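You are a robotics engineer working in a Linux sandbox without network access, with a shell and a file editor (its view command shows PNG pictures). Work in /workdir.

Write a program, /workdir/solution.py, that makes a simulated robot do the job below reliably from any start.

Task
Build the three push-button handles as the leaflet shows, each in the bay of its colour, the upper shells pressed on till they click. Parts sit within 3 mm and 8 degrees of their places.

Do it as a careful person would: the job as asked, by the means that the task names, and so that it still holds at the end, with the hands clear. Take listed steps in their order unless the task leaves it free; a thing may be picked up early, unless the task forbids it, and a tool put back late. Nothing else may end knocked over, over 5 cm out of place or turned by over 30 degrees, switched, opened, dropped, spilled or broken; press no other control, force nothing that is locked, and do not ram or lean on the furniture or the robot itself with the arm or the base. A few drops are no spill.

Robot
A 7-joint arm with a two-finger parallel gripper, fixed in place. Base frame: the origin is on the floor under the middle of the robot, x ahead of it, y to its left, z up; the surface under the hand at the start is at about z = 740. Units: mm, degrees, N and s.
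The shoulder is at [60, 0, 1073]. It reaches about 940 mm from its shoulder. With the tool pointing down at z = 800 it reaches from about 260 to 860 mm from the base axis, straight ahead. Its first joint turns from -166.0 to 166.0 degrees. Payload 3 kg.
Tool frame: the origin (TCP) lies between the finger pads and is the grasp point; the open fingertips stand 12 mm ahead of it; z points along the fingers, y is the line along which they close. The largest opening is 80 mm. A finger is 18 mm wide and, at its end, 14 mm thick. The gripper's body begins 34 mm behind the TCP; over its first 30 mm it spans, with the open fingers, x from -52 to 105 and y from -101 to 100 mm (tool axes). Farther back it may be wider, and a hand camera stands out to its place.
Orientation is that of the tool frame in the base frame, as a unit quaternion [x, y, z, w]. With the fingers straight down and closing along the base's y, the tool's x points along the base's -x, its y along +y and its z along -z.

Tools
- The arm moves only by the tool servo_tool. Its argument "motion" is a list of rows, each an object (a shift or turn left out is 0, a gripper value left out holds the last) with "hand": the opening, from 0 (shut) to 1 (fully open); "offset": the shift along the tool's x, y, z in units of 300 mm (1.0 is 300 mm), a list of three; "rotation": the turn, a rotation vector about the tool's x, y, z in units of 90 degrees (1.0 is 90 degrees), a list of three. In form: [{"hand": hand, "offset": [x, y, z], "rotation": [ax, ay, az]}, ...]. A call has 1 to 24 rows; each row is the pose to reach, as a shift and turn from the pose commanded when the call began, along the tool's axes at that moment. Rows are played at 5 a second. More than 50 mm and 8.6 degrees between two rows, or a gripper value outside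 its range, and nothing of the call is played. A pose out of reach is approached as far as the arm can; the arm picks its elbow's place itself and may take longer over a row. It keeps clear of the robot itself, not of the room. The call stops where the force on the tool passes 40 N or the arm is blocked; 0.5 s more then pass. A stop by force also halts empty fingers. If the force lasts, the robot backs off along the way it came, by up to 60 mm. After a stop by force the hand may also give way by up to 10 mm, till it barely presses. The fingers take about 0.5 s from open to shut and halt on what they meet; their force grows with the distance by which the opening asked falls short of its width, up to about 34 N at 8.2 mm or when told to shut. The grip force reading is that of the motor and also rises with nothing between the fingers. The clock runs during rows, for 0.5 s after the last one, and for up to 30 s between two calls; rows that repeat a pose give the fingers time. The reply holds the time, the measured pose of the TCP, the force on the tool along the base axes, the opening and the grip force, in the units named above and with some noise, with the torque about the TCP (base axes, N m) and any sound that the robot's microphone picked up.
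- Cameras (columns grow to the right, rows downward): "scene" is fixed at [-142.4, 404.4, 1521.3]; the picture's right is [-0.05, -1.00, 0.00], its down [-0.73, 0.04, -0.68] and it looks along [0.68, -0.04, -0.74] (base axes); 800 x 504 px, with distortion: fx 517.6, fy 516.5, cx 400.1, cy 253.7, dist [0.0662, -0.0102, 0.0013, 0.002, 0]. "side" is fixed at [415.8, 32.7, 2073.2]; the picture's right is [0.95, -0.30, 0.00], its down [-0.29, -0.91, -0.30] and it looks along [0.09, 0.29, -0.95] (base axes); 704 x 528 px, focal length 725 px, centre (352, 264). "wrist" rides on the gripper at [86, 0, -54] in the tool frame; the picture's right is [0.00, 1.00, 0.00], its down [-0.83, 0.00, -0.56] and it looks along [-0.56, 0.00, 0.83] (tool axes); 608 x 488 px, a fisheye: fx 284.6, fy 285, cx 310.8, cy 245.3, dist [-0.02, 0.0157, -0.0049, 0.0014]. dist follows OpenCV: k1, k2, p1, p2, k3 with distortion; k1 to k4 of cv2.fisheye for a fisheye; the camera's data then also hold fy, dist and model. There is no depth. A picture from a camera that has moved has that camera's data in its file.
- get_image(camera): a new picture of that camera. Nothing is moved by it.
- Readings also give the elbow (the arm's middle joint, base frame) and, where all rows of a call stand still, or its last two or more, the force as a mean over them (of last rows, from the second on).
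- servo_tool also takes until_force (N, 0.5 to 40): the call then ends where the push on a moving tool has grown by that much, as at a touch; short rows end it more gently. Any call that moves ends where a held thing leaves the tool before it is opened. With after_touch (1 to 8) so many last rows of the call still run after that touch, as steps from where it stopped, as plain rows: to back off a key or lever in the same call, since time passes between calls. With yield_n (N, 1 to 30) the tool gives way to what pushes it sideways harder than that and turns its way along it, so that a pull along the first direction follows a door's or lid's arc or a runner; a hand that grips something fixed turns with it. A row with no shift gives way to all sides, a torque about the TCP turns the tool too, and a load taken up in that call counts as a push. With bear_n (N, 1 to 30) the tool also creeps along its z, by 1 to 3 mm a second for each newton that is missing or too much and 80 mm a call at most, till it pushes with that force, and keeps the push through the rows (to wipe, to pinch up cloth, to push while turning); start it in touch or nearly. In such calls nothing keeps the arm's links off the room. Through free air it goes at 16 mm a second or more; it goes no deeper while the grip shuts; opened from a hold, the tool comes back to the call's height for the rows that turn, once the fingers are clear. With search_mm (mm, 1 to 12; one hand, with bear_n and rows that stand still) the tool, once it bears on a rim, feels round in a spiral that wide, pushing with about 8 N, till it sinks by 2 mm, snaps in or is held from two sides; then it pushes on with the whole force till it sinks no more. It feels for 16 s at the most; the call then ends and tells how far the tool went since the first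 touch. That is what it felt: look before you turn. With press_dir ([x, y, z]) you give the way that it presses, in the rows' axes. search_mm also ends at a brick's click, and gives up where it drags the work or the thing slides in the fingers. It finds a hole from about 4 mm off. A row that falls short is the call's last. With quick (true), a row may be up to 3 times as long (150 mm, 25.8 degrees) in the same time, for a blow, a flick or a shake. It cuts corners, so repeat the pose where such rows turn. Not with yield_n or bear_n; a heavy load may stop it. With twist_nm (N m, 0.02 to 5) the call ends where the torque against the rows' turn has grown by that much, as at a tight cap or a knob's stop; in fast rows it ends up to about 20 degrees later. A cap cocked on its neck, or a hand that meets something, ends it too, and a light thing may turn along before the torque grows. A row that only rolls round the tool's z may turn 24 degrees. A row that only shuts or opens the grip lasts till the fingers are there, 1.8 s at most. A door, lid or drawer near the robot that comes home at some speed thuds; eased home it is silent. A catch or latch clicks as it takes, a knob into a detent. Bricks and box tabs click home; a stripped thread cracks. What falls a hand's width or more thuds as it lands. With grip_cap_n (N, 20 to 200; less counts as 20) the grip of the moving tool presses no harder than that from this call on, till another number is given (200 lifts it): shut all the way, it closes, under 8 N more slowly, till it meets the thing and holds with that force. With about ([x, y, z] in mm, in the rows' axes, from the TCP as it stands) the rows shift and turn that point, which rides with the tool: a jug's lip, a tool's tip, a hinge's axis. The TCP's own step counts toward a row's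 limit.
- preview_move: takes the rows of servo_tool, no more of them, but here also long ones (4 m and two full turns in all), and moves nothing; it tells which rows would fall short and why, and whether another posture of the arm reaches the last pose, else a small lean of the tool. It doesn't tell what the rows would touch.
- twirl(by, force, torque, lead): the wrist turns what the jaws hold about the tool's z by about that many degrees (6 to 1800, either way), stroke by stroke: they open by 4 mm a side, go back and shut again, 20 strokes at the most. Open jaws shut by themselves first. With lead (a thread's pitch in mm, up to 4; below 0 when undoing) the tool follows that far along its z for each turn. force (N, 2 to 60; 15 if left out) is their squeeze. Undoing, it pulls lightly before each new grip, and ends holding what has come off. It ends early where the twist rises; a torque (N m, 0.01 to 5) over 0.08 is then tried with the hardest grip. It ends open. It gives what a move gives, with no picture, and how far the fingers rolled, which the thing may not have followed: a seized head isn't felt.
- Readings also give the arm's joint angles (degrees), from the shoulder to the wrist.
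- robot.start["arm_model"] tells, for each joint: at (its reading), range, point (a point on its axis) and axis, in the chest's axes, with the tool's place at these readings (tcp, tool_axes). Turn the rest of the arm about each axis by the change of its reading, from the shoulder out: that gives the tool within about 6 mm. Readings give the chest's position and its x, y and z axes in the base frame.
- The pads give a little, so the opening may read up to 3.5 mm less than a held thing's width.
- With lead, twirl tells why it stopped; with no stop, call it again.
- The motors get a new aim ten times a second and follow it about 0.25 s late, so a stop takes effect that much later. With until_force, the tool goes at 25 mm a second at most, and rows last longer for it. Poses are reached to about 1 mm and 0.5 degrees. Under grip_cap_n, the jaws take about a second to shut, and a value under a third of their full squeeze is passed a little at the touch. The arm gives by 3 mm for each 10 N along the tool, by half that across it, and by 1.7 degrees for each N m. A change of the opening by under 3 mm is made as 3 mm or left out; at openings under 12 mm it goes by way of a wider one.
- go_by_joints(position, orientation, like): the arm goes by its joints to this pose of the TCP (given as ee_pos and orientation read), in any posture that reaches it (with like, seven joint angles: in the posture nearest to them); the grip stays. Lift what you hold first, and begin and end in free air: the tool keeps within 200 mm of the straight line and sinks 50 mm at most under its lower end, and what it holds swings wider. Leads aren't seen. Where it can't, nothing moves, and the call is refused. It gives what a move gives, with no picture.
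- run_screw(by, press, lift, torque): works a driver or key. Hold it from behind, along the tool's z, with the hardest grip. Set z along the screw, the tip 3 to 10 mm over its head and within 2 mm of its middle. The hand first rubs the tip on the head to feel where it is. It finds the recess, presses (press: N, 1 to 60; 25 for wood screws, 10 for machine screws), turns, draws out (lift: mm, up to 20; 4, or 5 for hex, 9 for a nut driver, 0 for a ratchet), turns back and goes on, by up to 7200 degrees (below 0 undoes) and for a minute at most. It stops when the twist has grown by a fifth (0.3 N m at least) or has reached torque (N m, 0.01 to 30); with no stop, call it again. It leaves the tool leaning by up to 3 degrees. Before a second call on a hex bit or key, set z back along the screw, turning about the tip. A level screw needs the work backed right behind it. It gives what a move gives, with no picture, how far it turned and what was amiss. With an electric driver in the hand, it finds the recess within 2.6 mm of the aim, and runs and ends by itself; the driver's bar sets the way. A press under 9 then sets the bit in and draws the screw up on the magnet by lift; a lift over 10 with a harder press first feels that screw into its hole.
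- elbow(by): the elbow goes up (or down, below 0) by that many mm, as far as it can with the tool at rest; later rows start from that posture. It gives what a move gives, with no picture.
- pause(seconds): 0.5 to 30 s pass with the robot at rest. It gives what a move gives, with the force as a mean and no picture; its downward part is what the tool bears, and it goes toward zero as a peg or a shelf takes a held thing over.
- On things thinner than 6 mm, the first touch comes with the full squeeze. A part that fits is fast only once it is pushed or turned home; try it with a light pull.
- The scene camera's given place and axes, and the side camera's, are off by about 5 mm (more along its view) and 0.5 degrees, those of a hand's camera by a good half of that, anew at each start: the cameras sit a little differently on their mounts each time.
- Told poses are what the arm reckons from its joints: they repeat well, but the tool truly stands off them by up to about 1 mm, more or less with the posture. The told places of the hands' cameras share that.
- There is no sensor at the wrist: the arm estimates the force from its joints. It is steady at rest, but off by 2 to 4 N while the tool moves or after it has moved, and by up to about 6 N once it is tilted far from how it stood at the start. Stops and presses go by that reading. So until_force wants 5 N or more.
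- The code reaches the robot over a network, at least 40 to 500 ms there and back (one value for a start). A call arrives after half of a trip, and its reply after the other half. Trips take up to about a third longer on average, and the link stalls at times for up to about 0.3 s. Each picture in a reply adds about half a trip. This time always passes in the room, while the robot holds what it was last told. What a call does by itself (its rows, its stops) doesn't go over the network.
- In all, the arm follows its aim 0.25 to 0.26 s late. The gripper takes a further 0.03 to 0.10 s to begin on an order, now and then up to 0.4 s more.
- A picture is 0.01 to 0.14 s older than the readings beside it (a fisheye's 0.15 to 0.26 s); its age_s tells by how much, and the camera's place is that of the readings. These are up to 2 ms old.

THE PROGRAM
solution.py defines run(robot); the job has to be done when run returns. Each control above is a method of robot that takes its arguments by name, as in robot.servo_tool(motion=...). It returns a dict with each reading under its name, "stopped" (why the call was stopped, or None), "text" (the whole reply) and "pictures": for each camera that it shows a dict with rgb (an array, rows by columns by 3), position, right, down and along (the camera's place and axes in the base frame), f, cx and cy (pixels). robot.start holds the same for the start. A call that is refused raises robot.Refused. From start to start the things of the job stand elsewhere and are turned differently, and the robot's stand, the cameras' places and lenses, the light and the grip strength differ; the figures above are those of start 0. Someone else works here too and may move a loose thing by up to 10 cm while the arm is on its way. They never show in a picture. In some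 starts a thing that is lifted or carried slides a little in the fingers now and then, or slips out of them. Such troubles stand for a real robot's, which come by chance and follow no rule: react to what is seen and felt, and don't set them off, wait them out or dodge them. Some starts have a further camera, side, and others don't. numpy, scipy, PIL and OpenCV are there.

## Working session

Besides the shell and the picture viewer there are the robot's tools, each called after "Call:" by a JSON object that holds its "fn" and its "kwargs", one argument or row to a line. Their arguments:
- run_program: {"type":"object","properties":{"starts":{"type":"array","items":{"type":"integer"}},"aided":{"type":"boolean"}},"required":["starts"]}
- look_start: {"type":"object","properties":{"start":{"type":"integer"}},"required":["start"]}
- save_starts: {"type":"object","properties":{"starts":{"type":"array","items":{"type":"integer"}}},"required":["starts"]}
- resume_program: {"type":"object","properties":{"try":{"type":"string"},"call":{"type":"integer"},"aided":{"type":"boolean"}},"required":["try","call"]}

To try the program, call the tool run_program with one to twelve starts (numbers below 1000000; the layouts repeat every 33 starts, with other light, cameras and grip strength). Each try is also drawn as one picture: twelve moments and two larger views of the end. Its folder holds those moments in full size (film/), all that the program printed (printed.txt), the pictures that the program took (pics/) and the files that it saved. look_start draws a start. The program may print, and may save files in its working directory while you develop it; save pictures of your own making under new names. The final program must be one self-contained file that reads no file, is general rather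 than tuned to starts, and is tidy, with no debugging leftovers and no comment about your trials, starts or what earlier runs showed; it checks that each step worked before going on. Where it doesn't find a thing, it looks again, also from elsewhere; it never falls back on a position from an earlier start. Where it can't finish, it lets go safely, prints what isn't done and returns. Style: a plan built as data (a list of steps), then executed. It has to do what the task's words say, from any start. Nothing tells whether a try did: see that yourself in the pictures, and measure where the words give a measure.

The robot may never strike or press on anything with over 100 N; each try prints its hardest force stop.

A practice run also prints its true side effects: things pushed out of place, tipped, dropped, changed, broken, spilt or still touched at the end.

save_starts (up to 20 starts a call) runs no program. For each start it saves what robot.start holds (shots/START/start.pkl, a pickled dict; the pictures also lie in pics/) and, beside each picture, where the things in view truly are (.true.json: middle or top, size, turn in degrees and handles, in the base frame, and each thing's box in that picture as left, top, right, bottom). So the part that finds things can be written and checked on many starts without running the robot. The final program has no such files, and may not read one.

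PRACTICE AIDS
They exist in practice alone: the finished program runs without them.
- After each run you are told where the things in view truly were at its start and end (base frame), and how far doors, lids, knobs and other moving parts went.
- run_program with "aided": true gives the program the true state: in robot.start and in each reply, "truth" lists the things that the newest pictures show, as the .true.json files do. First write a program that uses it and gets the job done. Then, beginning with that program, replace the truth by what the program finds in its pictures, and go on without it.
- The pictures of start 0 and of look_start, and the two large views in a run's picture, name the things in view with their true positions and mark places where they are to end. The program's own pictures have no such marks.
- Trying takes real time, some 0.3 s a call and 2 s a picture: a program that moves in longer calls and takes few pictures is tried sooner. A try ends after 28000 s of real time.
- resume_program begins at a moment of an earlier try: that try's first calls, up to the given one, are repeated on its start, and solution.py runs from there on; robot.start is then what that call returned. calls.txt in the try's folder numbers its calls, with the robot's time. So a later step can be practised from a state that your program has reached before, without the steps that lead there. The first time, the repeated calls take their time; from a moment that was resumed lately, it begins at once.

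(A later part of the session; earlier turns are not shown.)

```bash
cd /workdir; cat src/j_find.py
```

```text
# ---------------------------------------------------------------- finding the boards and the parts

SCREWS = [ring(5.5, 0, x, 10) + (0, y, 0) for x in (-54, 54) for y in (-92, 92)]
BINS = 8


def fill(layer, view, points, value):
    pixels = np.clip(view.project(points), -2000, 2000)
    cv2.fillConvexPoly(layer, cv2.convexHull(np.round(pixels * 8).astype(np.int32)), value, shift=3)


def traced(view, T, sides):
    """The outline of a flat face in the picture, whose sides the lens bends (in eighths of a pixel)."""
    outline = np.vstack([np.linspace(a, b, 40) for a, b in sides])
    return [np.round(8 * np.clip(view.project(apply(T, outline)), -2000, 2000)).astype(np.int32)]


def surroundings(layer, where):
    """At each pixel, the usual value of a layer on the marked pixels round about."""
    size = layer.shape[::-1]
    overall = np.median(layer[where > 0]) if where.any() else layer.mean()

    def smooth(values):
        small = cv2.resize(values.astype(np.float32), None, fx=1 / 8, fy=1 / 8, interpolation=cv2.INTER_AREA)
        return cv2.resize(cv2.GaussianBlur(small, (0, 0), 3), size)

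    return ((smooth(layer * where) + 0.01 * overall) / (smooth(where) + 0.01)).astype(np.float32)


class Evidence:
    """What a picture shows beyond the bench, the jig and the things that are known already."""

    def __init__(self, view, bench, parts):
        self.view = view
        self.open, self.plate, self.lines, self.labels, hollow = (np.zeros_like(view.usable) for _ in range(5))
        self.mark_furniture(bench)
        for part in parts:
            if part.bay and part.kind.name == "lower":
                hollow |= self.covered(part)
            else:
                self.explain(part)
        tint = view.tint()
        light, warmth = view.image.mean(2, np.float32), tint @ WARM
        shares = colour_shares(tint)
        coloured = np.maximum.reduce([shares[c] for c in COLOURS])
        bare_wood = self.open * (1 - self.plate) * (shares["wood"] > 0.8)
        inside = cv2.erode(hollow, np.ones((9, 9), np.uint8))
        foreign = cv2.dilate(inside * (coloured < 0.5), np.ones((5, 5), np.uint8))
        self.lines, self.plate = np.where(hollow, 1 - foreign, self.lines), self.plate * (1 - inside)
        plain = ramp(surroundings(warmth, bare_wood) - warmth, 0.07, 0.18) * (1 - coloured)
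        shade = light / surroundings(light, bare_wood)
        plate_shade = light / surroundings(light, self.open * self.plate * (1 - self.lines))
        dark = np.where(self.plate, ramp(plate_shade, 0.5, 0.35), ramp(shade, 0.9, 0.65) * (0.3 + 0.7 * plain))
        dark = dark * (1 - coloured)
        dull = (1 - self.lines) * (0.6 * ramp(plate_shade, 0.95, 0.8) - 0.1)
        hole = ramp(shade, 0.7, 0.4)
        likings = {c: 2 * shares[c] - 1 for c in COLOURS}
        likings.update(dark=2 * dark - 1, hole=4 * hole - 1.5, brass=4 * shares["yellow"] - 1.5,
                       white=np.where(self.plate, -dark - coloured, 1.8 * plain - 0.8 - 1.5 * dark),
                       metal=np.where(self.plate, dull, 1.3 * plain - 0.3) - dark - coloured)
        for name in COLOURS + ("brass",):
            likings[name] = likings[name] * (1 - hollow)
        self.likings = {name: np.round(40 * layer * (1 - self.labels)).astype(np.int8) for name, layer in likings.items()}

    def mark_furniture(self, bench):
        """Mark where parts can show, where the jig's plate is, and the edges that the furniture makes."""
        view, jig, ends = self.view, bench.jig, tent(215)
        cv2.fillPoly(self.open, traced(view, jig, rectangle((-384, 330), (-407, 353), -PLATE)), 1, shift=3)
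        for T in (bench.leaflet, jig @ OTHER_LEAFLET):
            for face in (*ends, np.vstack([ends[0, :2], ends[1, 1::-1]])):
                cv2.fillPoly(self.open, traced(view, T, loop(face)), 0, shift=3)
        self.open &= view.usable
        for z in (0, -PLATE):
            cv2.fillPoly(self.plate, traced(view, jig, rectangle((-62, 62), (-100, 100), z)), 1, shift=3)
        for shape, T in [(JIG, jig)] + bench.boards:
            slab, *fittings = shape.pieces
            for z in (slab[:, 2].min(), slab[:, 2].max()):
                rim = rectangle(*np.c_[shape.low, shape.high][:2], z)
                cv2.polylines(self.lines, traced(view, T, rim), True, 1, 2, shift=3)
            for piece in fittings + (SCREWS if shape is JIG else []):
                fill(self.lines, view, apply(T, piece), 1)
        for y in BAY_Y.values():
            cv2.fillPoly(self.labels, traced(view, jig, rectangle((-59.5, -45.5), (y - 17, y + 17), 0)), 1, shift=3)
        self.lines = cv2.dilate(self.lines | self.labels, np.ones((3, 3), np.uint8))

    def covered(self, part):
        taken = np.zeros_like(self.open)
        for piece in part.pieces:
            fill(taken, self.view, piece, 1)
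            fill(taken, self.view, piece + part.kind.seems * Z, 1)
        return cv2.dilate(taken, np.ones((5, 5), np.uint8))

    def explain(self, part):
        self.open &= 1 - self.covered(part)

    def liking(self, colour, window=np.s_[:, :]):
        """From -1 to 1, how much more each pixel looks like this colour than like the ground that is there."""
        return self.likings[colour][window] / np.float32(40) * self.open[window]

    def busy(self, window=np.s_[:, :]):
        """From 0 to 1, how much of an edge there is at each pixel."""
        tensor = self.view.tensor[window].astype(np.float32)
        strength = tensor[..., 0] + tensor[..., 2]
        return strength / (strength + 0.03 ** 2)

    def edges(self, window):
        """For each direction, how near a new edge that runs across it is."""
        tensor = self.view.tensor[window].astype(np.float32)
        angle = np.arange(BINS) * np.pi / BINS
        across = tensor @ np.array([np.cos(angle) ** 2, np.sin(2 * angle), np.sin(angle) ** 2], np.float32)
        total = tensor[..., :1] + tensor[..., 2:]
        layers = (across / (total + 1e-7)) ** 3 * across / (across + 0.03 ** 2)
        fresh = (self.open[window] & (1 - self.lines[window]))[..., None]
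        return cv2.GaussianBlur(np.where(fresh, layers - 0.15, 0).astype(np.float32), (0, 0), 1.3)

    def merit(self, point):
        """How well the picture shows the surroundings of a point."""
        view = self.view
        around = point + 14 * np.vstack([np.eye(3), -np.eye(3)[:2]])
        sight = view.eye - point
        distance = np.linalg.norm(sight)
        return view.shows(view.project(around)).mean() ** 4 * ramp(sight[2] / distance, 0.25, 0.6) * 150 / distance


def best_views(evidence, point, count=3):
    """The few pictures that show a point best, from directions that differ."""
    merit = np.array([e.merit(point) for e in evidence])
    sights = unit([e.view.eye - point for e in evidence])
    chosen = []
    while len(chosen) < count and merit.max() > 0.12:
        chosen.append(evidence[merit.argmax()])
        merit = merit * ramp(np.linalg.norm(sights - sights[merit.argmax()], axis=1), 0.05, 0.5)
    return chosen


def fused(evidence, layers, places):
    """A map over places, averaged from the pictures that show each one from near by."""
    total = weights = 0
    for e, layer in zip(evidence, layers):
        pixels = e.view.project(places)
        weight = e.view.shows(pixels) * (170 / np.linalg.norm(places - e.view.eye, axis=-1)) ** 4
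        total, weights = total + weight * e.view.sample(pixels, layer), weights + weight
    return (total / (weights + 0.03)).astype(np.float32)


def step_scores(views, places, sides, yaws):
    """How well the pictures show a light thing at each of a grid of places, for each turn of it.

    sides: its outline as (from, to, weight), with the light on the left.
    """
    cell = np.linalg.norm(places[0, 1] - places[0, 0])
    slopes = weights = 0
    for view in views:
        pixels = view.project(places)
        light = cv2.GaussianBlur(np.log(view.sample(pixels).mean(-1) + 20), (0, 0), 1)
        shown = cv2.erode(view.shows(pixels).astype(np.uint8), np.ones((7, 7), np.uint8))
        weight = (shown * (170 / np.linalg.norm(places - view.eye, axis=-1)) ** 4)[..., None]
        slopes, weights = slopes + weight * np.tanh(np.stack(np.gradient(light), -1) / 0.06), weights + weight
    slopes = (slopes / (weights + 0.03)).astype(np.float32)
    half = math.ceil(max(np.linalg.norm(end) for side in sides for end in side[:2]) / cell) + 1
    scores = []
    for yaw in yaws:
        rim = np.zeros((2 * half + 1, 2 * half + 1, 2), np.float32)
        for a, b, weight in sides:
            i, j, _ = np.round(apply(turn(Z, yaw), np.linspace(a, b, 40)) / cell + half).astype(int).T
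            np.add.at(rim, (i, j), apply(turn(Z, yaw + 90), unit(np.subtract(b, a)))[:2] * weight / 40)
        scores.append(sum(cv2.filter2D(slopes[..., k], -1, rim[..., k], borderType=cv2.BORDER_CONSTANT) for k in (0, 1)))
    return np.array(scores)


def find_leaflet(views, jig):
    """The pose of the leaflet behind the jig, by the step in brightness along its foot."""
    places = apply(jig, grid(np.arange(40, 340, 3.0), np.arange(-430, 350, 3.0), 5 - PLATE))
    sides = [((0, 210, 0), (0, -210, 0), 1), ((0, 250, 0), (0, 212, 0), -0.09), ((0, -212, 0), (0, -250, 0), -0.09)]
    yaws = np.arange(-20, 21)
    scores = step_scores(views, places, sides, yaws)
    k, i, j = np.unravel_index(scores.argmax(), scores.shape)
    T = pose(places[i, j] - 5 * Z, jig[:3, :3]) @ turn(Z, yaws[k])
    near = [view for view in views if apply(inv(T), view.eye)[0] > -350]
    return adjust(near, LEAFLET, T, (12, 8, 6, 4, 3, 2, 2), (15, 15, 0.5), (0.1, 0.1, 3))[0]


def find_boards(views, jig):
    """The two light boards, by the step in brightness round their rims."""
    places = apply(jig, grid(np.arange(-400, 330, 3.0), np.arange(-430, 370, 3.0), 1))
    sides = [(a, b, 1) for a, b in rectangle((-110, 110), (-82.5, 82.5), 0)]
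    scores, boards = step_scores(views, places, sides, range(0, 180, 3)), []
    scores[:, np.linalg.norm(places - jig[:3, 3], axis=-1) < 120] = 0
    for _ in BOARDS:
        k, i, j = np.unravel_index(scores.argmax(), scores.shape)
        scores[:, np.linalg.norm(places - places[i, j], axis=-1) < 150] = 0
        near = sorted(views, key=lambda v: np.linalg.norm(v.eye - places[i, j]))[:6]
        near = [v for v in views if np.linalg.norm(v.eye - places[i, j]) < 330] or near
        T = pose(places[i, j], jig[:3, :3]) @ shift(0, 0, -9) @ turn(Z, 3 * k)
        T = adjust(near, BOARDS[0], T, (10, 8, 6), (10, 10, 0.02), (0.002, 0.002, 5))[0]
        tries = [(shape, adjust(near, shape, T @ turn(Z, flip), (6, 4, 2), (10, 10, 0.02), (0.002, 0.002, 5))[0])
                 for shape, flip in ((BOARDS[0], 0), (BOARDS[1], 0), (BOARDS[1], 180))]
        boards.append(max(tries, key=lambda t: agreement(near, *t) + 0.15 * (t[0] is BOARDS[1])))
    return boards


def attitudes(kind):
    """The ways a part may lie, turned about the vertical or propped up by an edge, with its lowest point at 0."""
    props = [turn(Y, a) for a in (-32, -16, 16, 32) + ((-48, 44) if kind.name == "socket" else ())]
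    props += [turn(X, a) for a in (-20, 20)]
    props = props if kind.name != "catch" else [turn(axis, a) for axis in (X, Y) for a in (-28, 28)]
    ways = kind.rests + [prop @ kind.rests[0] for prop in props if not kind.is_round]
    ways += [turn(Y, a) for a in (20, 75, 135) if kind.is_round]
    poses = []
    for way in ways:
        middle = apply(way, kind.shape.middle)
        way = shift(-middle[0], -middle[1], -apply(way, kind.shape.corners)[:, 2].min()) @ way
        spun = kind.is_round and abs(way[2, 2]) > 0.99
        poses += [turn(Z, yaw) @ way for yaw in range(0, 1 if spun else 360, 10 if kind.is_shell else 15)]
    return np.array(poses)


ATTITUDES = {name: attitudes(kind) for name, kind in KINDS.items()}


def guesses(kind, colour, evidence, point, levels, radius, count):
    """The likeliest rough poses of a part near a point, tried in every attitude and on each level."""
    shape = kind.shape
    poses = np.concatenate([shift(point[0], point[1], z) @ ATTITUDES[kind.name] for z in levels])
    moves = grid(*[np.linspace(-radius, radius, 2 * math.ceil(radius / 2.2) + 1)] * 2).reshape(-1, 3)
    moves = moves[np.linalg.norm(moves, axis=1) < 1.1 * radius]
    pick = np.random.default_rng(0)
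    edge = pick.permutation(len(shape.points))[:170 if not kind.is_round else 300]
    spot = pick.permutation(len(kind.skin))[:170]
    paints, paint = np.unique(kind.paint[spot], return_inverse=True)
    score = np.zeros((len(poses), len(moves)), np.float32)
    for e in evidence:
        view = e.view
        steps = np.round(view.project(point + moves) - view.project(point)).astype(int)
        points, spots = spread(poses, shape.points[edge]), spread(poses, kind.skin[spot])
        pixels, spot_pixels = view.project(points), view.project(spots)
        along = view.project(spread(poses, shape.points[edge] + shape.along[edge])) - pixels
        low, window = view.window(pixels, np.abs(steps).max() + 8)
        layers = [e.liking(colour if p == "own" else p, window) for p in paints]
        pad = np.abs(steps).max() + 1
        table = np.pad(np.dstack([e.edges(window)] + layers), ((pad, pad), (pad, pad), (0, 0)))
        sight = np.einsum("hi,hij->hj", unit(view.eye - point)[None], poses[:, :3, :3])
        a, b = sight @ shape.left[edge].T, sight @ shape.right[edge].T
        shown = (a * b < 0) | (shape.sharp[edge] & (np.minimum(a, b) > 0.15))
        scale = view.focal[0] / np.linalg.norm(view.eye - point)
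        weight = np.c_[shown * np.linalg.norm(along, axis=-1) * shape.length[edge] * len(shape.points) / len(edge),
                       np.maximum(sight @ kind.normals[spot].T, 0) * kind.patch * scale / 5 * len(kind.skin) / len(spot)]
        layer = np.c_[np.round(np.arctan2(along[..., 0], -along[..., 1]) * BINS / np.pi).astype(int) % BINS,
                      np.tile(BINS + paint, (len(poses), 1))]
        cells = np.clip(np.round(np.concatenate([pixels, spot_pixels], 1)) - low, 0, np.array(layers[0].shape[::-1]) - 1)
        cells = cells.astype(int) + pad
        strides = np.array([table.shape[2], table.shape[2] * table.shape[1]])
        index, offsets, table = cells @ strides + layer, steps @ strides, table.ravel()
        for h, used in enumerate(weight > 0):
            score[h] += weight[h, used].astype(np.float32) @ table[index[h, used, None] + offsets]
    found = []
    score = score - np.abs(score) * 0.1 * (poses[:, 2, 2:3] < 0.5) * kind.is_shell
    for h in np.argsort(-score.max(1)):
        T = pose(moves[score[h].argmax()]) @ poses[h]
        if all(differs(kind, T, other, 5, 25) for other in found):
            found.append(T)
            if len(found) == count:
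                break
    return found


def mismatch(kind, A, B):
    """Distance and angle between two poses of a part, leaving out turns that change nothing."""
    distance = np.linalg.norm(apply(A, kind.shape.middle) - apply(B, kind.shape.middle))
    if kind.is_round:
        return distance, math.degrees(math.acos(np.clip(A[:3, 2] @ B[:3, 2], -1, 1)))
    return distance, min(apart(A @ turn(X, roll), B)[1] for roll in range(0, 360 if kind.name == "socket" else 1, 90))


def differs(kind, A, B, mm, degrees):
    distance, angle = mismatch(kind, A, B)
    return distance > mm or angle > degrees


class Sighting:
    """A part's pose fitted to some pictures, with how well it accounts for them.

    level: the part lies flat on a top, so keep its tilt and, nearly, its height as they are given.
    """

    def __init__(self, kind, colour, T, evidence, level=False, reaches=(5, 4, 3, 2, 2)):
        self.kind, self.colour, self.level = kind, colour, level
        mm, degrees = ((3, 3, 0.7), (0.01, 0.01, 10)) if level else (3, 10)
        self.pose, seen = adjust([e.view for e in evidence], kind.shape, T, reaches, mm, degrees)
        each = np.array([self.weigh(e, T) for e, T in zip(evidence, seen)])
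        hits, length, paint, area, stray, self.brass = each.sum(0)
        self.latest = each[-1, 0] / (each[-1, 1] + 20)
        self.edges, self.paint = hits / (length + 20), paint / (area + 1)
        self.promise = self.edges + 0.5 * self.paint
        self.rating = hits - 0.3 * length + paint - stray
        self.rating += abs(self.rating) * (0.08 * level - 0.1 * (kind.is_shell and self.pose[2, 2] < 0.5))

    @property
    def middle(self):
        return apply(self.pose, self.kind.shape.middle)

    @property
    def true_pose(self):
        return shift(0, 0, -self.kind.seems) @ self.pose

    @property
    def clear(self):
        """Good enough to go by without a closer look."""
        return self.edges > 0.48 and self.rating > 150

    @property
    def fair(self):
        """Good enough to go by after a close look."""
        return self.edges > 0.39 and self.latest > 0.28 and self.promise > 0.38

    def weigh(self, e, T):
        view, kind = e.view, self.kind
        m = Match(view, kind.shape, T, 2)
        pixels = view.project(m.points)
        fresh = view.sample(pixels, e.open, False) * (1 - 0.75 * view.sample(pixels, e.lines, False))
        eye = apply(inv(T), view.eye)
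        scale = view.focal[0] / np.linalg.norm(eye)
        corner, window = view.window(view.project(apply(T, kind.shape.corners)), 5 * scale)
        painted = np.zeros_like(e.open)
        names = sorted({coat[0] for coat in kind.coats})
        for name, patch, facing in kind.coats:
            if facing is None or (eye - patch.mean(0)) @ facing > 0:
                fill(painted, view, apply(T, patch), names.index(name) + 1)
        paint = {name: e.liking(self.colour if name == "own" else name, window)[painted[window] == number].sum()
                 for number, name in enumerate(names, 1)}
        inside = (painted[window] * e.open[window] > 0).astype(np.uint8)
        away = cv2.distanceTransform((painted[window] == 0).astype(np.uint8), cv2.DIST_L2, 3) / scale
        main = self.colour if kind.is_shell else kind.coats[-1 if kind.name != "catch" else 1][0]
        beside = (away > 2) & (away < 5) & ((e.plate[window] == 0) | (main != "metal"))
        paint["spill"] = -1.5 * np.maximum(e.liking(main, window), 0)[beside].sum()
        area = inside.sum()
        for column, row in np.round(pixels - corner).astype(int):
            cv2.circle(inside, (column, row), round(1.3 * scale + 1), 0, -1)
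        stray = (e.busy(window) * inside).sum()
        return np.array([(m.hit * fresh) @ m.length, fresh @ m.length, sum(paint.values()) / (5 * scale),
                         area / (5 * scale), stray / (5 * scale), paint.get("brass", 0) / scale ** 2])


def nearest_rest(kind, T):
    """The nearest way of lying on a flat top: its number, the angle to it, and the pose so levelled."""
    up = T[2, :3]
    if kind.is_round:
        spins = [turn(Z, heading(up) - 180)]
    else:
        spins = [turn(X, roll) for roll in range(0, 360 if kind.name == "socket" else 1, 90)]
    options = [(number, apply(spin, rest[2, :3])) for number, rest in enumerate(kind.rests) for spin in spins]
    number, resting_up = max(options, key=lambda option: option[1] @ up)
    levelled = about(apply(T, kind.shape.middle), align(T[:3, :3] @ resting_up, Z)) @ T
    return number, apart(T, levelled)[1], levelled


def refine(kind, colour, evidence, levels, starts, reaches):
    """The best sighting to be had from some rough poses, either as it comes or laid level on a top."""
    found = []
    for sighting in sorted((Sighting(kind, colour, T, evidence, reaches=reaches) for T in starts), key=lambda s: -s.rating)[:3]:
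        found.append(Sighting(kind, colour, sighting.pose, evidence))
        _, angle, levelled = nearest_rest(kind, found[-1].pose)
        if angle < (24 if kind.is_round else 5 if kind.is_shell else 10):
            drop = min(np.add(levels, kind.seems) - apply(levelled, kind.shape.corners)[:, 2].min(), key=abs)
            found.append(Sighting(kind, colour, shift(0, 0, drop * (abs(drop) < 4)) @ levelled, evidence, level=True))
    return max(found, key=lambda s: s.rating)


def identify(kinds, colour, evidence, point, levels, radius, seeds=()):
    """The sighting that best accounts for what the pictures show near a point."""
    found = []
    for kind in kinds:
        starts = guesses(kind, colour, evidence, point, np.add(levels, kind.seems), radius, 8)
        starts += [shift(0, 0, kind.seems) @ T for T in seeds]
        found.append(refine(kind, colour, evidence, levels, starts, (6, 4, 3, 2, 2)))
    best = max(found, key=lambda s: s.rating)
    kind = best.kind
    angle, sound = (9, 0.66) if kind.is_shell else (20, 0.56)
    nudges = [T for axis in (X, Y, Z) for s in (1, -1) for T in (turn(axis, s * angle), pose(s * 4 * axis))]
    for _ in range(4):
        if best.edges > sound or best.promise < 0.2:
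            break
        starts = [best.pose @ about(kind.shape.middle, nudge) for nudge in nudges] + [best.pose @ turn(Z, 180)]
        other = refine(kind, colour, evidence, levels, starts, (8, 6, 5, 4, 3, 2, 2))
        if other.rating < best.rating + 10:
            break
        best = other
    return best


def levels_near(relief, point):
    """The heights of the tops that a part near a point may rest on."""
    around = point + grid(*[np.arange(-12, 13, 4)] * 2).reshape(-1, 3)
    heights = np.sort(around[:, 2] - relief.above(around))
    levels = [heights[0]]
    for z in heights[:-3]:
        if z > levels[-1] + 5:
            levels.append(z)
    return levels[:3]


def peaks(evidence, relief, colour, tried):
    """The places where the pictures most suggest a shell of this colour, or a small part if colour is None."""
    cell = 3.0
    places = apply(relief.frame, grid(np.arange(-388, 330, cell), np.arange(-412, 353, cell)))
    places[..., 2] += np.minimum(-relief.above(places), 1) + 10
    if colour:
        layers = (np.maximum(e.liking(colour), 0) for e in evidence)
    else:
        layers = (e.busy() * (1 - e.lines) * e.open + 0.5 * np.maximum(0, np.maximum(e.liking("dark"), e.liking("metal")))
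                  for e in evidence)
    layers = (cv2.blur(layer, (5, 5)) for layer in layers)
    score = cv2.GaussianBlur(fused(evidence, layers, places), (0, 0), (13 if colour else 6) / cell)
    score[cv2.dilate(score, np.ones((5, 5))) > score] = 0
    for point in tried:
        score[np.linalg.norm((places - point)[..., :2], axis=-1) < 8] = 0
    order = np.argsort(-score, axis=None)[:25]
    return [(score.flat[k], places.reshape(-1, 3)[k]) for k in order if score.flat[k] > 0.04]
```

```bash
cd /workdir; cat src/l_scout.py src/h_bench.py
```

```text
# ---------------------------------------------------------------- looking round the bench


def looking(yaw, pitch, slant, distance):
    """The tool pose whose camera sees the origin from a distance, along a line slanted from the vertical."""
    axes = turn(Z, yaw) @ turn(Y, -pitch) @ DOWN
    sight = apply(turn(Z, yaw) @ turn(Y, -slant), -Z)
    return pose(-distance * sight - apply(axes, CAMERA)) @ axes


CLOSE_LOOKS = np.array([looking(yaw, pitch, slant, distance) for yaw in range(0, 360, 30) for distance in (110, 140, 190)
                        for pitch, slant in ((0, 0), (0, 20), (0, 38), (20, 20), (20, 45), (-20, 0), (32, 50))])
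TURNED_LOOKS = [looking(yaw, pitch, slant, 170) for yaw, pitch, slant in (
    (-80, -15, 10), (-80, 20, 42), (0, 20, 42), (80, 20, 42), (80, -15, 10), (165, 0, 30))]
HIDES = {"lower": (), "socket": ("lower",), "catch": ("lower",), "button": ("lower", "catch"),
         "upper": ("lower", "socket", "catch", "button")}
SURVEY = [(x, y, -PLATE) for k, x in enumerate((-270, -120, 20)) for y in (300, 150, 0, -150, -290)[::(-1) ** k]]


class Scout:
    """Finds the jig, the boards and the parts, and keeps track of them."""

    def __init__(self, arm):
        self.arm = arm
        self.jig = self.leaflet = self.ground = None
        self.boards, self.parts, self.misleading = [], [], []

    def set_jig(self, T):
        self.jig = pose(T[:3, 3]) @ turn(Z, heading(T[:3, 0]))
        furniture = [apply(self.jig, piece) for piece in FURNITURE] + JIG.placed(self.jig)
        furniture += [piece for shape, T in self.boards for piece in shape.placed(T)]
        leaflet = (self.jig @ shift(135, 0, -PLATE), tent(450)) if self.leaflet is None else (self.leaflet, tent(215))
        furniture += [apply(T, ends.reshape(-1, 3)) for T, ends in (leaflet, (self.jig @ OTHER_LEAFLET, tent(215)))]
        self.ground = Relief(self.jig).plus(furniture)

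    def relief(self, *without):
        return self.ground.plus(piece for part in self.parts if part not in without for piece in part.pieces)

    def blanket(self):
        """The relief with room left for parts that may lie anywhere."""
        return self.relief().plus([apply(self.jig, box(*TABLE, (-PLATE, 26)))])

    def look(self, relief, tools):
        """A picture from the first of these poses that the hand can get to; None if there is none."""
        for tool in tools:
            if self.arm.reaches(relief, tool[None])[0]:
                try:
                    self.arm.travel(relief, tool)
                    return self.arm.picture()
                except NoWay:
                    pass
        return None

    def look_at(self, point, eyes=(), near=None):
        """A close picture of a point from a direction unlike those of these eyes; near: a pose to keep the hand like."""
        relief, tools, near = self.blanket(), pose(point) @ CLOSE_LOOKS, self.arm.at if near is None else near
        sights = spread(tools, CAMERA[None])[:, 0] - point
        score = room(self.arm, relief, tools, self.arm.gap, self.arm.gap) - np.linalg.norm(sights, axis=1) / 60
        score += 0.3 * np.einsum("nij,ij->n", tools[:, :3, :3], near[:3, :3]) + 2 * unit(sights)[:, 2] * (len(eyes) < 2)
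        for eye in eyes:
            score += 3 * ramp(np.linalg.norm(unit(sights) - unit(eye - point), axis=1), 0, 0.65)
        view = self.look(relief, [tools[k] for k in np.argsort(-score)[:12] if np.isfinite(score[k])])
        if view is None:
            raise NoWay("no place to look from")
        return view

    def jig_sightings(self):
        """Rough poses of the jig from the fixed cameras, from the hand's camera and from new pictures."""
        robot = self.arm.robot
        for fresh in (False, True):
            for camera in sorted(robot.start["pictures"]):
                picture = (robot.get_image(camera=camera) if fresh else robot.start)["pictures"][camera]
                score, T = spot_jig_in(View(picture))
                if score > 0.55:
                    yield T
            for angle in (40, 0, 80, -40):
                tool = turn(Z, angle) @ shift(400, 0, TABLE_LEVEL + 340) @ DOWN
                if fresh and self.arm.line(tool):
                    score, T = spot_jig_in(self.arm.picture())
                    if score > 0.55:
                        yield T

    def find_jig(self):
        """Find the jig, and learn from it how the hand's camera sits and which colour cast it has."""
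        self.arm.mount, self.arm.cast = None, (0, 0)
        for rough in self.jig_sightings():
            self.set_jig(rough)
            view = self.look(self.blanket(), [self.jig @ looking(yaw, 0, 20, 230) for yaw in (0, 60, -60)])
            score, T = spot_jig_in(view) if view else (0, None)
            if score < 0.55:
                continue
            self.set_jig(adjust([view], JIG, T, (10, 8, 6, 4, 3, 2), (30, 30, 1), (0.1, 0.1, 10), slack=0.01)[0])
            relief = self.blanket()
            views = [view] + [v for v in (self.look(relief, [self.jig @ tool]) for tool in TURNED_LOOKS) if v]
            mount, T = calibrate(views, self.jig)
            if len(views) > 3 and agreement(views, JIG, T) > 0.45:
                self.set_jig(T)
                plate = apply(T, grid(np.arange(-36, 57, 4), np.arange(-92, 93, 4)).reshape(-1, 3))
                self.arm.mount = mount
                self.arm.cast = np.median(np.vstack([v.tint(v.project(plate)) for v in views]), 0)
                return
        raise Stuck("the jig is not to be seen")

    def pictures_of(self, places, height):
        relief, views = self.blanket(), []
        for place in places:
            ways = ((0, 0, 0), (0, 15, 8), (40, 0, 15), (-40, 0, 15), (0, 20, 25), (0, 20, 40))
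            views.append(self.look(relief, [self.jig @ pose(place) @ looking(*way, height) for way in ways]))
        return [view for view in views if view]

    def survey(self):
        """Look over the whole bench and note the boards and all loose parts anew."""
        views = self.pictures_of(SURVEY, 175)
        self.boards, self.leaflet = find_boards(views, self.jig), find_leaflet(views, self.jig)
        self.set_jig(self.jig)
        self.parts = [part for part in self.parts if part.bay]
        for y in BAY_Y.values():
            views += self.look_round(apply(self.jig, (0, y, 10)), count=1)
        self.search(views)

    def feel_height(self):
        """Touch a bare place of the jig's plate, and correct the camera's height by what is felt."""
        arm, relief = self.arm, self.relief()
        spots = [self.jig @ shift(0, y, TIP) @ turn(Z, yaw) @ DOWN for y in (0, 31, -31, 62, -62) for yaw in (0, 180)]
        arm.set_gap(0, 0)
        for tool in spots:
            free = relief.clears(tool[None], finger_points(0), 2, -0.1)[0] and relief.clears(tool[None], BODY_SKIN, 4, 4)[0]
            view = self.look(relief, [shift(0, 0, 36) @ tool]) if free else None
            if view:
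                tool = self.register(view) @ tool
                touched = (not arm.line(shift(0, 0, 5) @ tool, 6, until_force=8)
                           or not arm.line(shift(0, 0, -7) @ tool, 1, until_force=6))
                error = arm.at[2, 3] - tool[2, 3]
                arm.rise(40)
                if touched and abs(error) < 4:
                    arm.mount = pose(error * view.pose[2, :3]) @ arm.mount
                    self.boards = [(shape, shift(0, 0, error) @ T) for shape, T in self.boards]
                    self.leaflet = shift(0, 0, error) @ self.leaflet
                    self.set_jig(shift(0, 0, error) @ self.jig)
                    for part in self.parts:
                        part.pose = shift(0, 0, error) @ part.pose
                    return

    def missing(self, colour):
        """The shells of a colour, or the small parts if colour is None, that are not all accounted for."""
        known = [part.kind for part in self.parts if part.colour == colour]
        return [kind for kind in (SHELLS if colour else INNARDS) if known.count(kind) < (1 if colour else 3)]

    def complete(self):
        return not any(self.missing(colour) for colour in COLOURS + (None,))

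    def search(self, views, centre=None, radius=np.inf):
        """Find the missing parts in these views, with a closer look where they leave doubt."""
        evidence = [Evidence(view, self, self.parts) for view in views]

        def note(sighting):
            self.parts.append(Part(sighting.kind, sighting.colour, sighting.true_pose))
            for e in evidence:
                e.explain(self.parts[-1])

        for colour in COLOURS + (None,):
            tried, doubtful = [], []
            while self.missing(colour) and len(tried) < (4 if colour else 18 if centre is None else 6):
                places = [p for _, p in peaks(evidence, self.ground, colour, tried)
                          if centre is None or np.linalg.norm(p - centre) < radius]
                if not places:
                    break
                tried.append(places[0])
                near = best_views(evidence, places[0], 4)
                if near:
                    kinds = self.missing(colour) if colour else INNARDS
                    sighting = identify(kinds, colour, near, places[0], self.levels(places[0]), 11)
                    if sighting.clear and all(np.linalg.norm(p - places[0]) > 20 for p in self.misleading):
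                        note(sighting)
                    else:
                        doubtful.append(sighting)
            reserve = []
            for sighting in sorted(doubtful, key=lambda s: -s.promise)[:8 if centre is None else 3]:
                closer = self.look_round(sighting.middle) if self.missing(colour) and self.is_new(sighting) else []
                if closer:
                    sighting = self.sight(self.missing(colour) if colour else INNARDS, colour, closer, sighting.middle, 10)
                    if sighting.fair and sighting.edges > 0.52:
                        note(sighting)
                    elif sighting.fair:
                        reserve.append(sighting)
            for sighting in sorted(reserve, key=lambda s: -s.promise):
                if sighting.kind in self.missing(colour) and self.is_new(sighting):
                    note(sighting)

    def is_new(self, sighting):
        return all(np.linalg.norm(part.middle - sighting.middle) > 9 for part in self.parts)

    def look_round(self, point, views=(), count=2):
        """These views of a point, made up to a number with close ones from other sides as far as there are any."""
        views = list(views)
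        try:
            while len(views) < count:
                views.append(self.look_at(point, [view.eye for view in views]))
        except NoWay:
            pass
        return views

    def levels(self, point, part=None):
        """The heights at which a part near a point may rest, the floors of the seated lower shells included."""
        levels = levels_near(self.relief(*(other for other in self.parts if other is part or not other.bay)), point)
        for lower in (self.seated(KINDS["lower"], bay) for bay in COLOURS):
            if lower and lower.kind.shape.distance(apply(inv(lower.pose), point[None]) * (1, 1, 0) + 12 * Z)[0] < 0:
                return [lower.pose[2, 3] + z for z in (4, 10, 15, 21)]
        return levels

    def sight(self, kinds, colour, views, point, radius, part=None):
        """What some close views show near a point; part: the one that is expected there."""
        others = [other for other in self.parts if other is not part]
        evidence = [Evidence(view, self, others) for view in views]
        return identify(kinds, colour, evidence, point, self.levels(point, part), radius, [part.pose] if part else ())

    def confirm(self, part, views, radius=8):
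        """Correct a loose part's pose from close views; if it is not there, look for it and raise Stuck."""
        sighting = self.sight([part.kind], part.colour, views, part.middle, radius, part)
        if not sighting.fair:
            self.misleading.append(part.middle)
            self.lose(part, part.middle)
            raise Stuck("the part is not where it was expected")
        part.pose = sighting.true_pose

    def lose(self, part, point):
        """Forget where a part was and look for it: round a point, then in the bays, then everywhere."""
        self.parts = [other for other in self.parts if other is not part]
        x, y, _ = apply(inv(self.jig), point)
        around = [(np.clip(x + dx, -330, 90), np.clip(y + dy, -340, 320), -PLATE)
                  for dx, dy in ((-70, -65), (-70, 65), (40, 65), (40, -65))]
        self.search(self.pictures_of(around, 165), point, 170)
        for middle in (apply(self.jig, (0, y, 12)) for y in BAY_Y.values()):
            if not self.complete() and np.linalg.norm(middle - point) < 130:
                self.search(self.look_round(middle), middle, 55)
        if not self.complete():
            self.survey()

    def register(self, view, held=()):
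        """The shift and turn by which the jig is seen to stand off its place from this posture of the arm."""
        blockers = [(part.kind.shape, part.pose) for part in self.parts if np.linalg.norm(part.middle - self.jig[:3, 3]) < 170]
        T = adjust([view], JIG, self.jig, (5, 4, 3, 2, 2), 1.5, 0.2, blockers + list(held), 0.01)[0]
        return T @ inv(self.jig)

    def seated(self, kind, bay):
        return next((part for part in self.parts if part.kind is kind and part.bay == bay), None)

    def seat(self, kind, bay):
        """The pose that a part has in its bay, going by the parts that are there already."""
        lower, catch = self.seated(KINDS["lower"], bay), self.seated(KINDS["catch"], bay)
        T = self.jig @ shift(0, BAY_Y[bay], 0)
        if lower and kind.name != "lower":
            T = pose((lower.pose - T)[:3, 3] * (0.6, 0.6, 0)) @ T
        T = T @ kind.seat
        if catch and kind.name == "button":
            T = pose((catch.pose - T)[:3, 3] * (0.8, 0.8, 0)) @ T
        return T

    def lead_in(self, kind, bay):
        """A shift from a part's seat that it keeps on its way down, and the height at which it gives it up.

        So the catch's nose passes the socket's end, and the upper shell's hole goes over the button.
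        """
        button = self.seated(KINDS["button"], bay)
        if kind.name == "catch":
            return [(2.2 * self.jig[:3, 0], 13.0)]
        if kind.name == "upper" and button:
            return [((button.middle - apply(self.seat(kind, bay), (12, 0, 0))) * (0.8, 0.8, 0), 3.5)]
        return []

    def measure(self, part, views):
        """Likely poses of a part that should sit in its bay, each with how well the views bear it out."""
        shape = part.kind.shape
        blockers = [(JIG, self.jig)] + [
            (other.kind.shape.screen if other.kind.name == "lower" else other.kind.shape, other.pose)
            for other in self.parts if other.bay and other is not part]
        fits = [adjust(views, shape, shift(0, 0, z) @ part.pose, reaches, mm, degrees, blockers, 0.2)[0] for z in (0, 2)
                for reaches, mm, degrees in (((5, 4, 3, 2, 2), 2, 4), ((3, 3, 2, 2, 2), 1, 1.5))]
        return [(T, agreement(views, shape, T, blockers)) for T in fits]

    def sits(self, part, views):
        """Whether the views show a part in its seat; if so, its pose is corrected by them."""
        kind = part.kind
        fits = self.measure(part, [view.within(self.register(view)) for view in views])
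        seat = self.jig @ shift(0, BAY_Y[part.bay], 0) @ kind.seat
        proud, enough = 2.0 if kind.name == "upper" else 0.0, max(0.39, max(seen for _, seen in fits) - 0.04)
        for T, seen in sorted(fits, key=lambda fit: -fit[1]):
            off = apply(T, kind.shape.middle) - apply(seat, kind.shape.middle)
            in_place = np.linalg.norm(off[:2]) < 2.8 and -2.8 < off[2] < 2.5 + proud and mismatch(kind, T, seat)[1] < 6.5
            if in_place and seen >= enough:
                part.pose = pose(off * (1, 1, 0)) @ seat
                return True
        return False

    def proves_seated(self, part, views):
        """Whether a part shows in its seat in these views or in further pairs of them, which are added to the list."""
        for count in (len(views), len(views) + 2, len(views) + 4):
            views[:] = self.look_round(part.middle, views, count)
            if self.sits(part, views[-2:]):
                return True
        return False

    def inspect(self, bay, views=()):
        """Check from two sides the parts that show in a bay; one that doesn't sit right counts as loose again."""
        parts = [part for part in (self.seated(kind, bay) for kind in reversed(KINDS.values())) if part]
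        hidden = {name for part in parts for name in HIDES[part.kind.name]}
        parts = [part for part in parts if part.kind.name not in hidden]
        views = self.look_round(np.mean([part.middle for part in parts], 0), views) if parts else []
        for part in parts:
            if not self.proves_seated(part, views):
                part.bay = None
                self.confirm(part, views[-3:])
                raise Stuck(f"the {part.kind.name} does not sit right")

# ---------------------------------------------------------------- the bench and the room that the hand needs
# The furniture is given in the jig's frame: the jig is screwed to the bench.

TABLE = ((-390, 195), (-412, 352))
FURNITURE = [
    box((-470, 520), (-560, -425), (-PLATE, 2000)),  # side wall
    box((430, 520), (-560, 800), (-PLATE, 2000)),  # back wall
    box((-92, 113), (356, 487), (-PLATE, 2)),  # the other kit's board
    box((-76, -36), (370, 410), (0, 23)),  # its cap
    box((-7, 25), (374, 406), (0, 49)),  # its runner
    box((63, 85), (379, 401), (0, 27)),  # its sleeve
    box((-80, 95), (425, 480), (0, 45)),  # its other parts
    box((-70, 70), (515, 700), (-PLATE, 40)),  # its jig
]
OTHER_LEAFLET = shift(197, 566, -PLATE)

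FINGER_SKIN = np.vstack([skin(fingers(0)[:1], 4)[0], skin(fingers(0)[1:3], 8)[0]])
BODY_SKIN = np.vstack([
    skin([np.vstack([box((-20, 20), (-101, 101), (-34,)), box((-31, 31), (-101, 101), (-70, -100))])], 13)[0],
    skin([box((72, 107), (-20, 20), (-83, -49)), box((-52, -29), (-17, 17), (-83, -47)),
          box((30, 75), (-8, 8), (-100, -65))], 13)[0],
    skin([np.vstack([ring(1, z) * (48, 92, 1) for z in (-100, -160)]),
          np.vstack([ring(52, z) for z in (-160, -275)])], 30)[0]])
BALL = unit(np.array([p for p in itertools.product((-1, 0, 1), repeat=3) if any(p)]))
FOREARM = np.array([(0, 0, 56), (0, 78, 55), (70, 85, 42), (140, 55, 50), (220, 0, 60)])  # balls: back, aside, radius
CAMERA = np.array([86.0, 0, -54])


def finger_points(gap):
    one = FINGER_SKIN + (0, gap / 2, 0)
    return np.vstack([one, one * (1, -1, 1)])


class Relief:
    """The height of everything on the bench, in sixteenths of a millimetre on a millimetre grid in the jig's frame."""

    ORIGIN = np.array([-470, -560])

    def __init__(self, frame, heights=None):
        self.frame, self.back = frame, inv(frame)
        self.heights = np.full((990, 1360), -16 * PLATE, np.int16) if heights is None else heights
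        self.widened = {0: self.heights}

    def plus(self, pieces):
        """A copy with further convex pieces (base frame) standing on it."""
        heights = self.heights.copy()
        for piece in pieces:
            hull = ConvexHull(apply(self.back, piece) - np.r_[self.ORIGIN, 0])
            low = np.maximum(np.floor(hull.min_bound[:2]), 0).astype(int)
            high = np.minimum(np.ceil(hull.max_bound[:2]) + 1, heights.shape).astype(int)
            if (high <= low).any():
                continue
            x, y = np.ogrid[low[0]:high[0], low[1]:high[1]]
            top = np.full(high - low, hull.max_bound[2], np.float32)
            for a, b, c, d in hull.equations[hull.equations[:, 2] > 0.02]:
                np.minimum(top, -(a * x + b * y + d) / c, out=top)
            inside = np.zeros(top.shape, np.uint8)
            outline = cv2.convexHull(np.round(16 * (hull.points[:, :2] - low)[:, ::-1]).astype(np.int32))
            cv2.fillConvexPoly(inside, outline, 1, shift=4)
            window = heights[low[0]:high[0], low[1]:high[1]]
            np.maximum(window, np.round(16 * top.clip(-PLATE)).astype(np.int16), out=window, where=inside > 0)
        return Relief(self.frame, heights)

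    def above(self, points, radius=0):
        """How high each point stands over all that is within a radius of it."""
        if radius not in self.widened:
            disc = cv2.getStructuringElement(cv2.MORPH_ELLIPSE, (2 * radius + 1,) * 2)
            self.widened[radius] = cv2.dilate(self.heights, disc)
        local = apply(self.back, points)
        cell = np.clip(local[..., :2] - self.ORIGIN + 0.5, 0, np.array(self.heights.shape) - 1).astype(int)
        return local[..., 2] - self.widened[radius][cell[..., 0], cell[..., 1]] / 16

    def free_radius(self, spots):
        """How far it is from spots of the bare table (jig's frame) to the nearest thing."""
        distance = cv2.distanceTransform((self.heights < 8 - 16 * PLATE).astype(np.uint8), cv2.DIST_L2, 5)
        return distance[tuple((spots[:, :2] - self.ORIGIN).astype(int).T)]

    def clears(self, poses, points, radius, height):
        return self.above(spread(poses, points), radius).min(1) >= height
```

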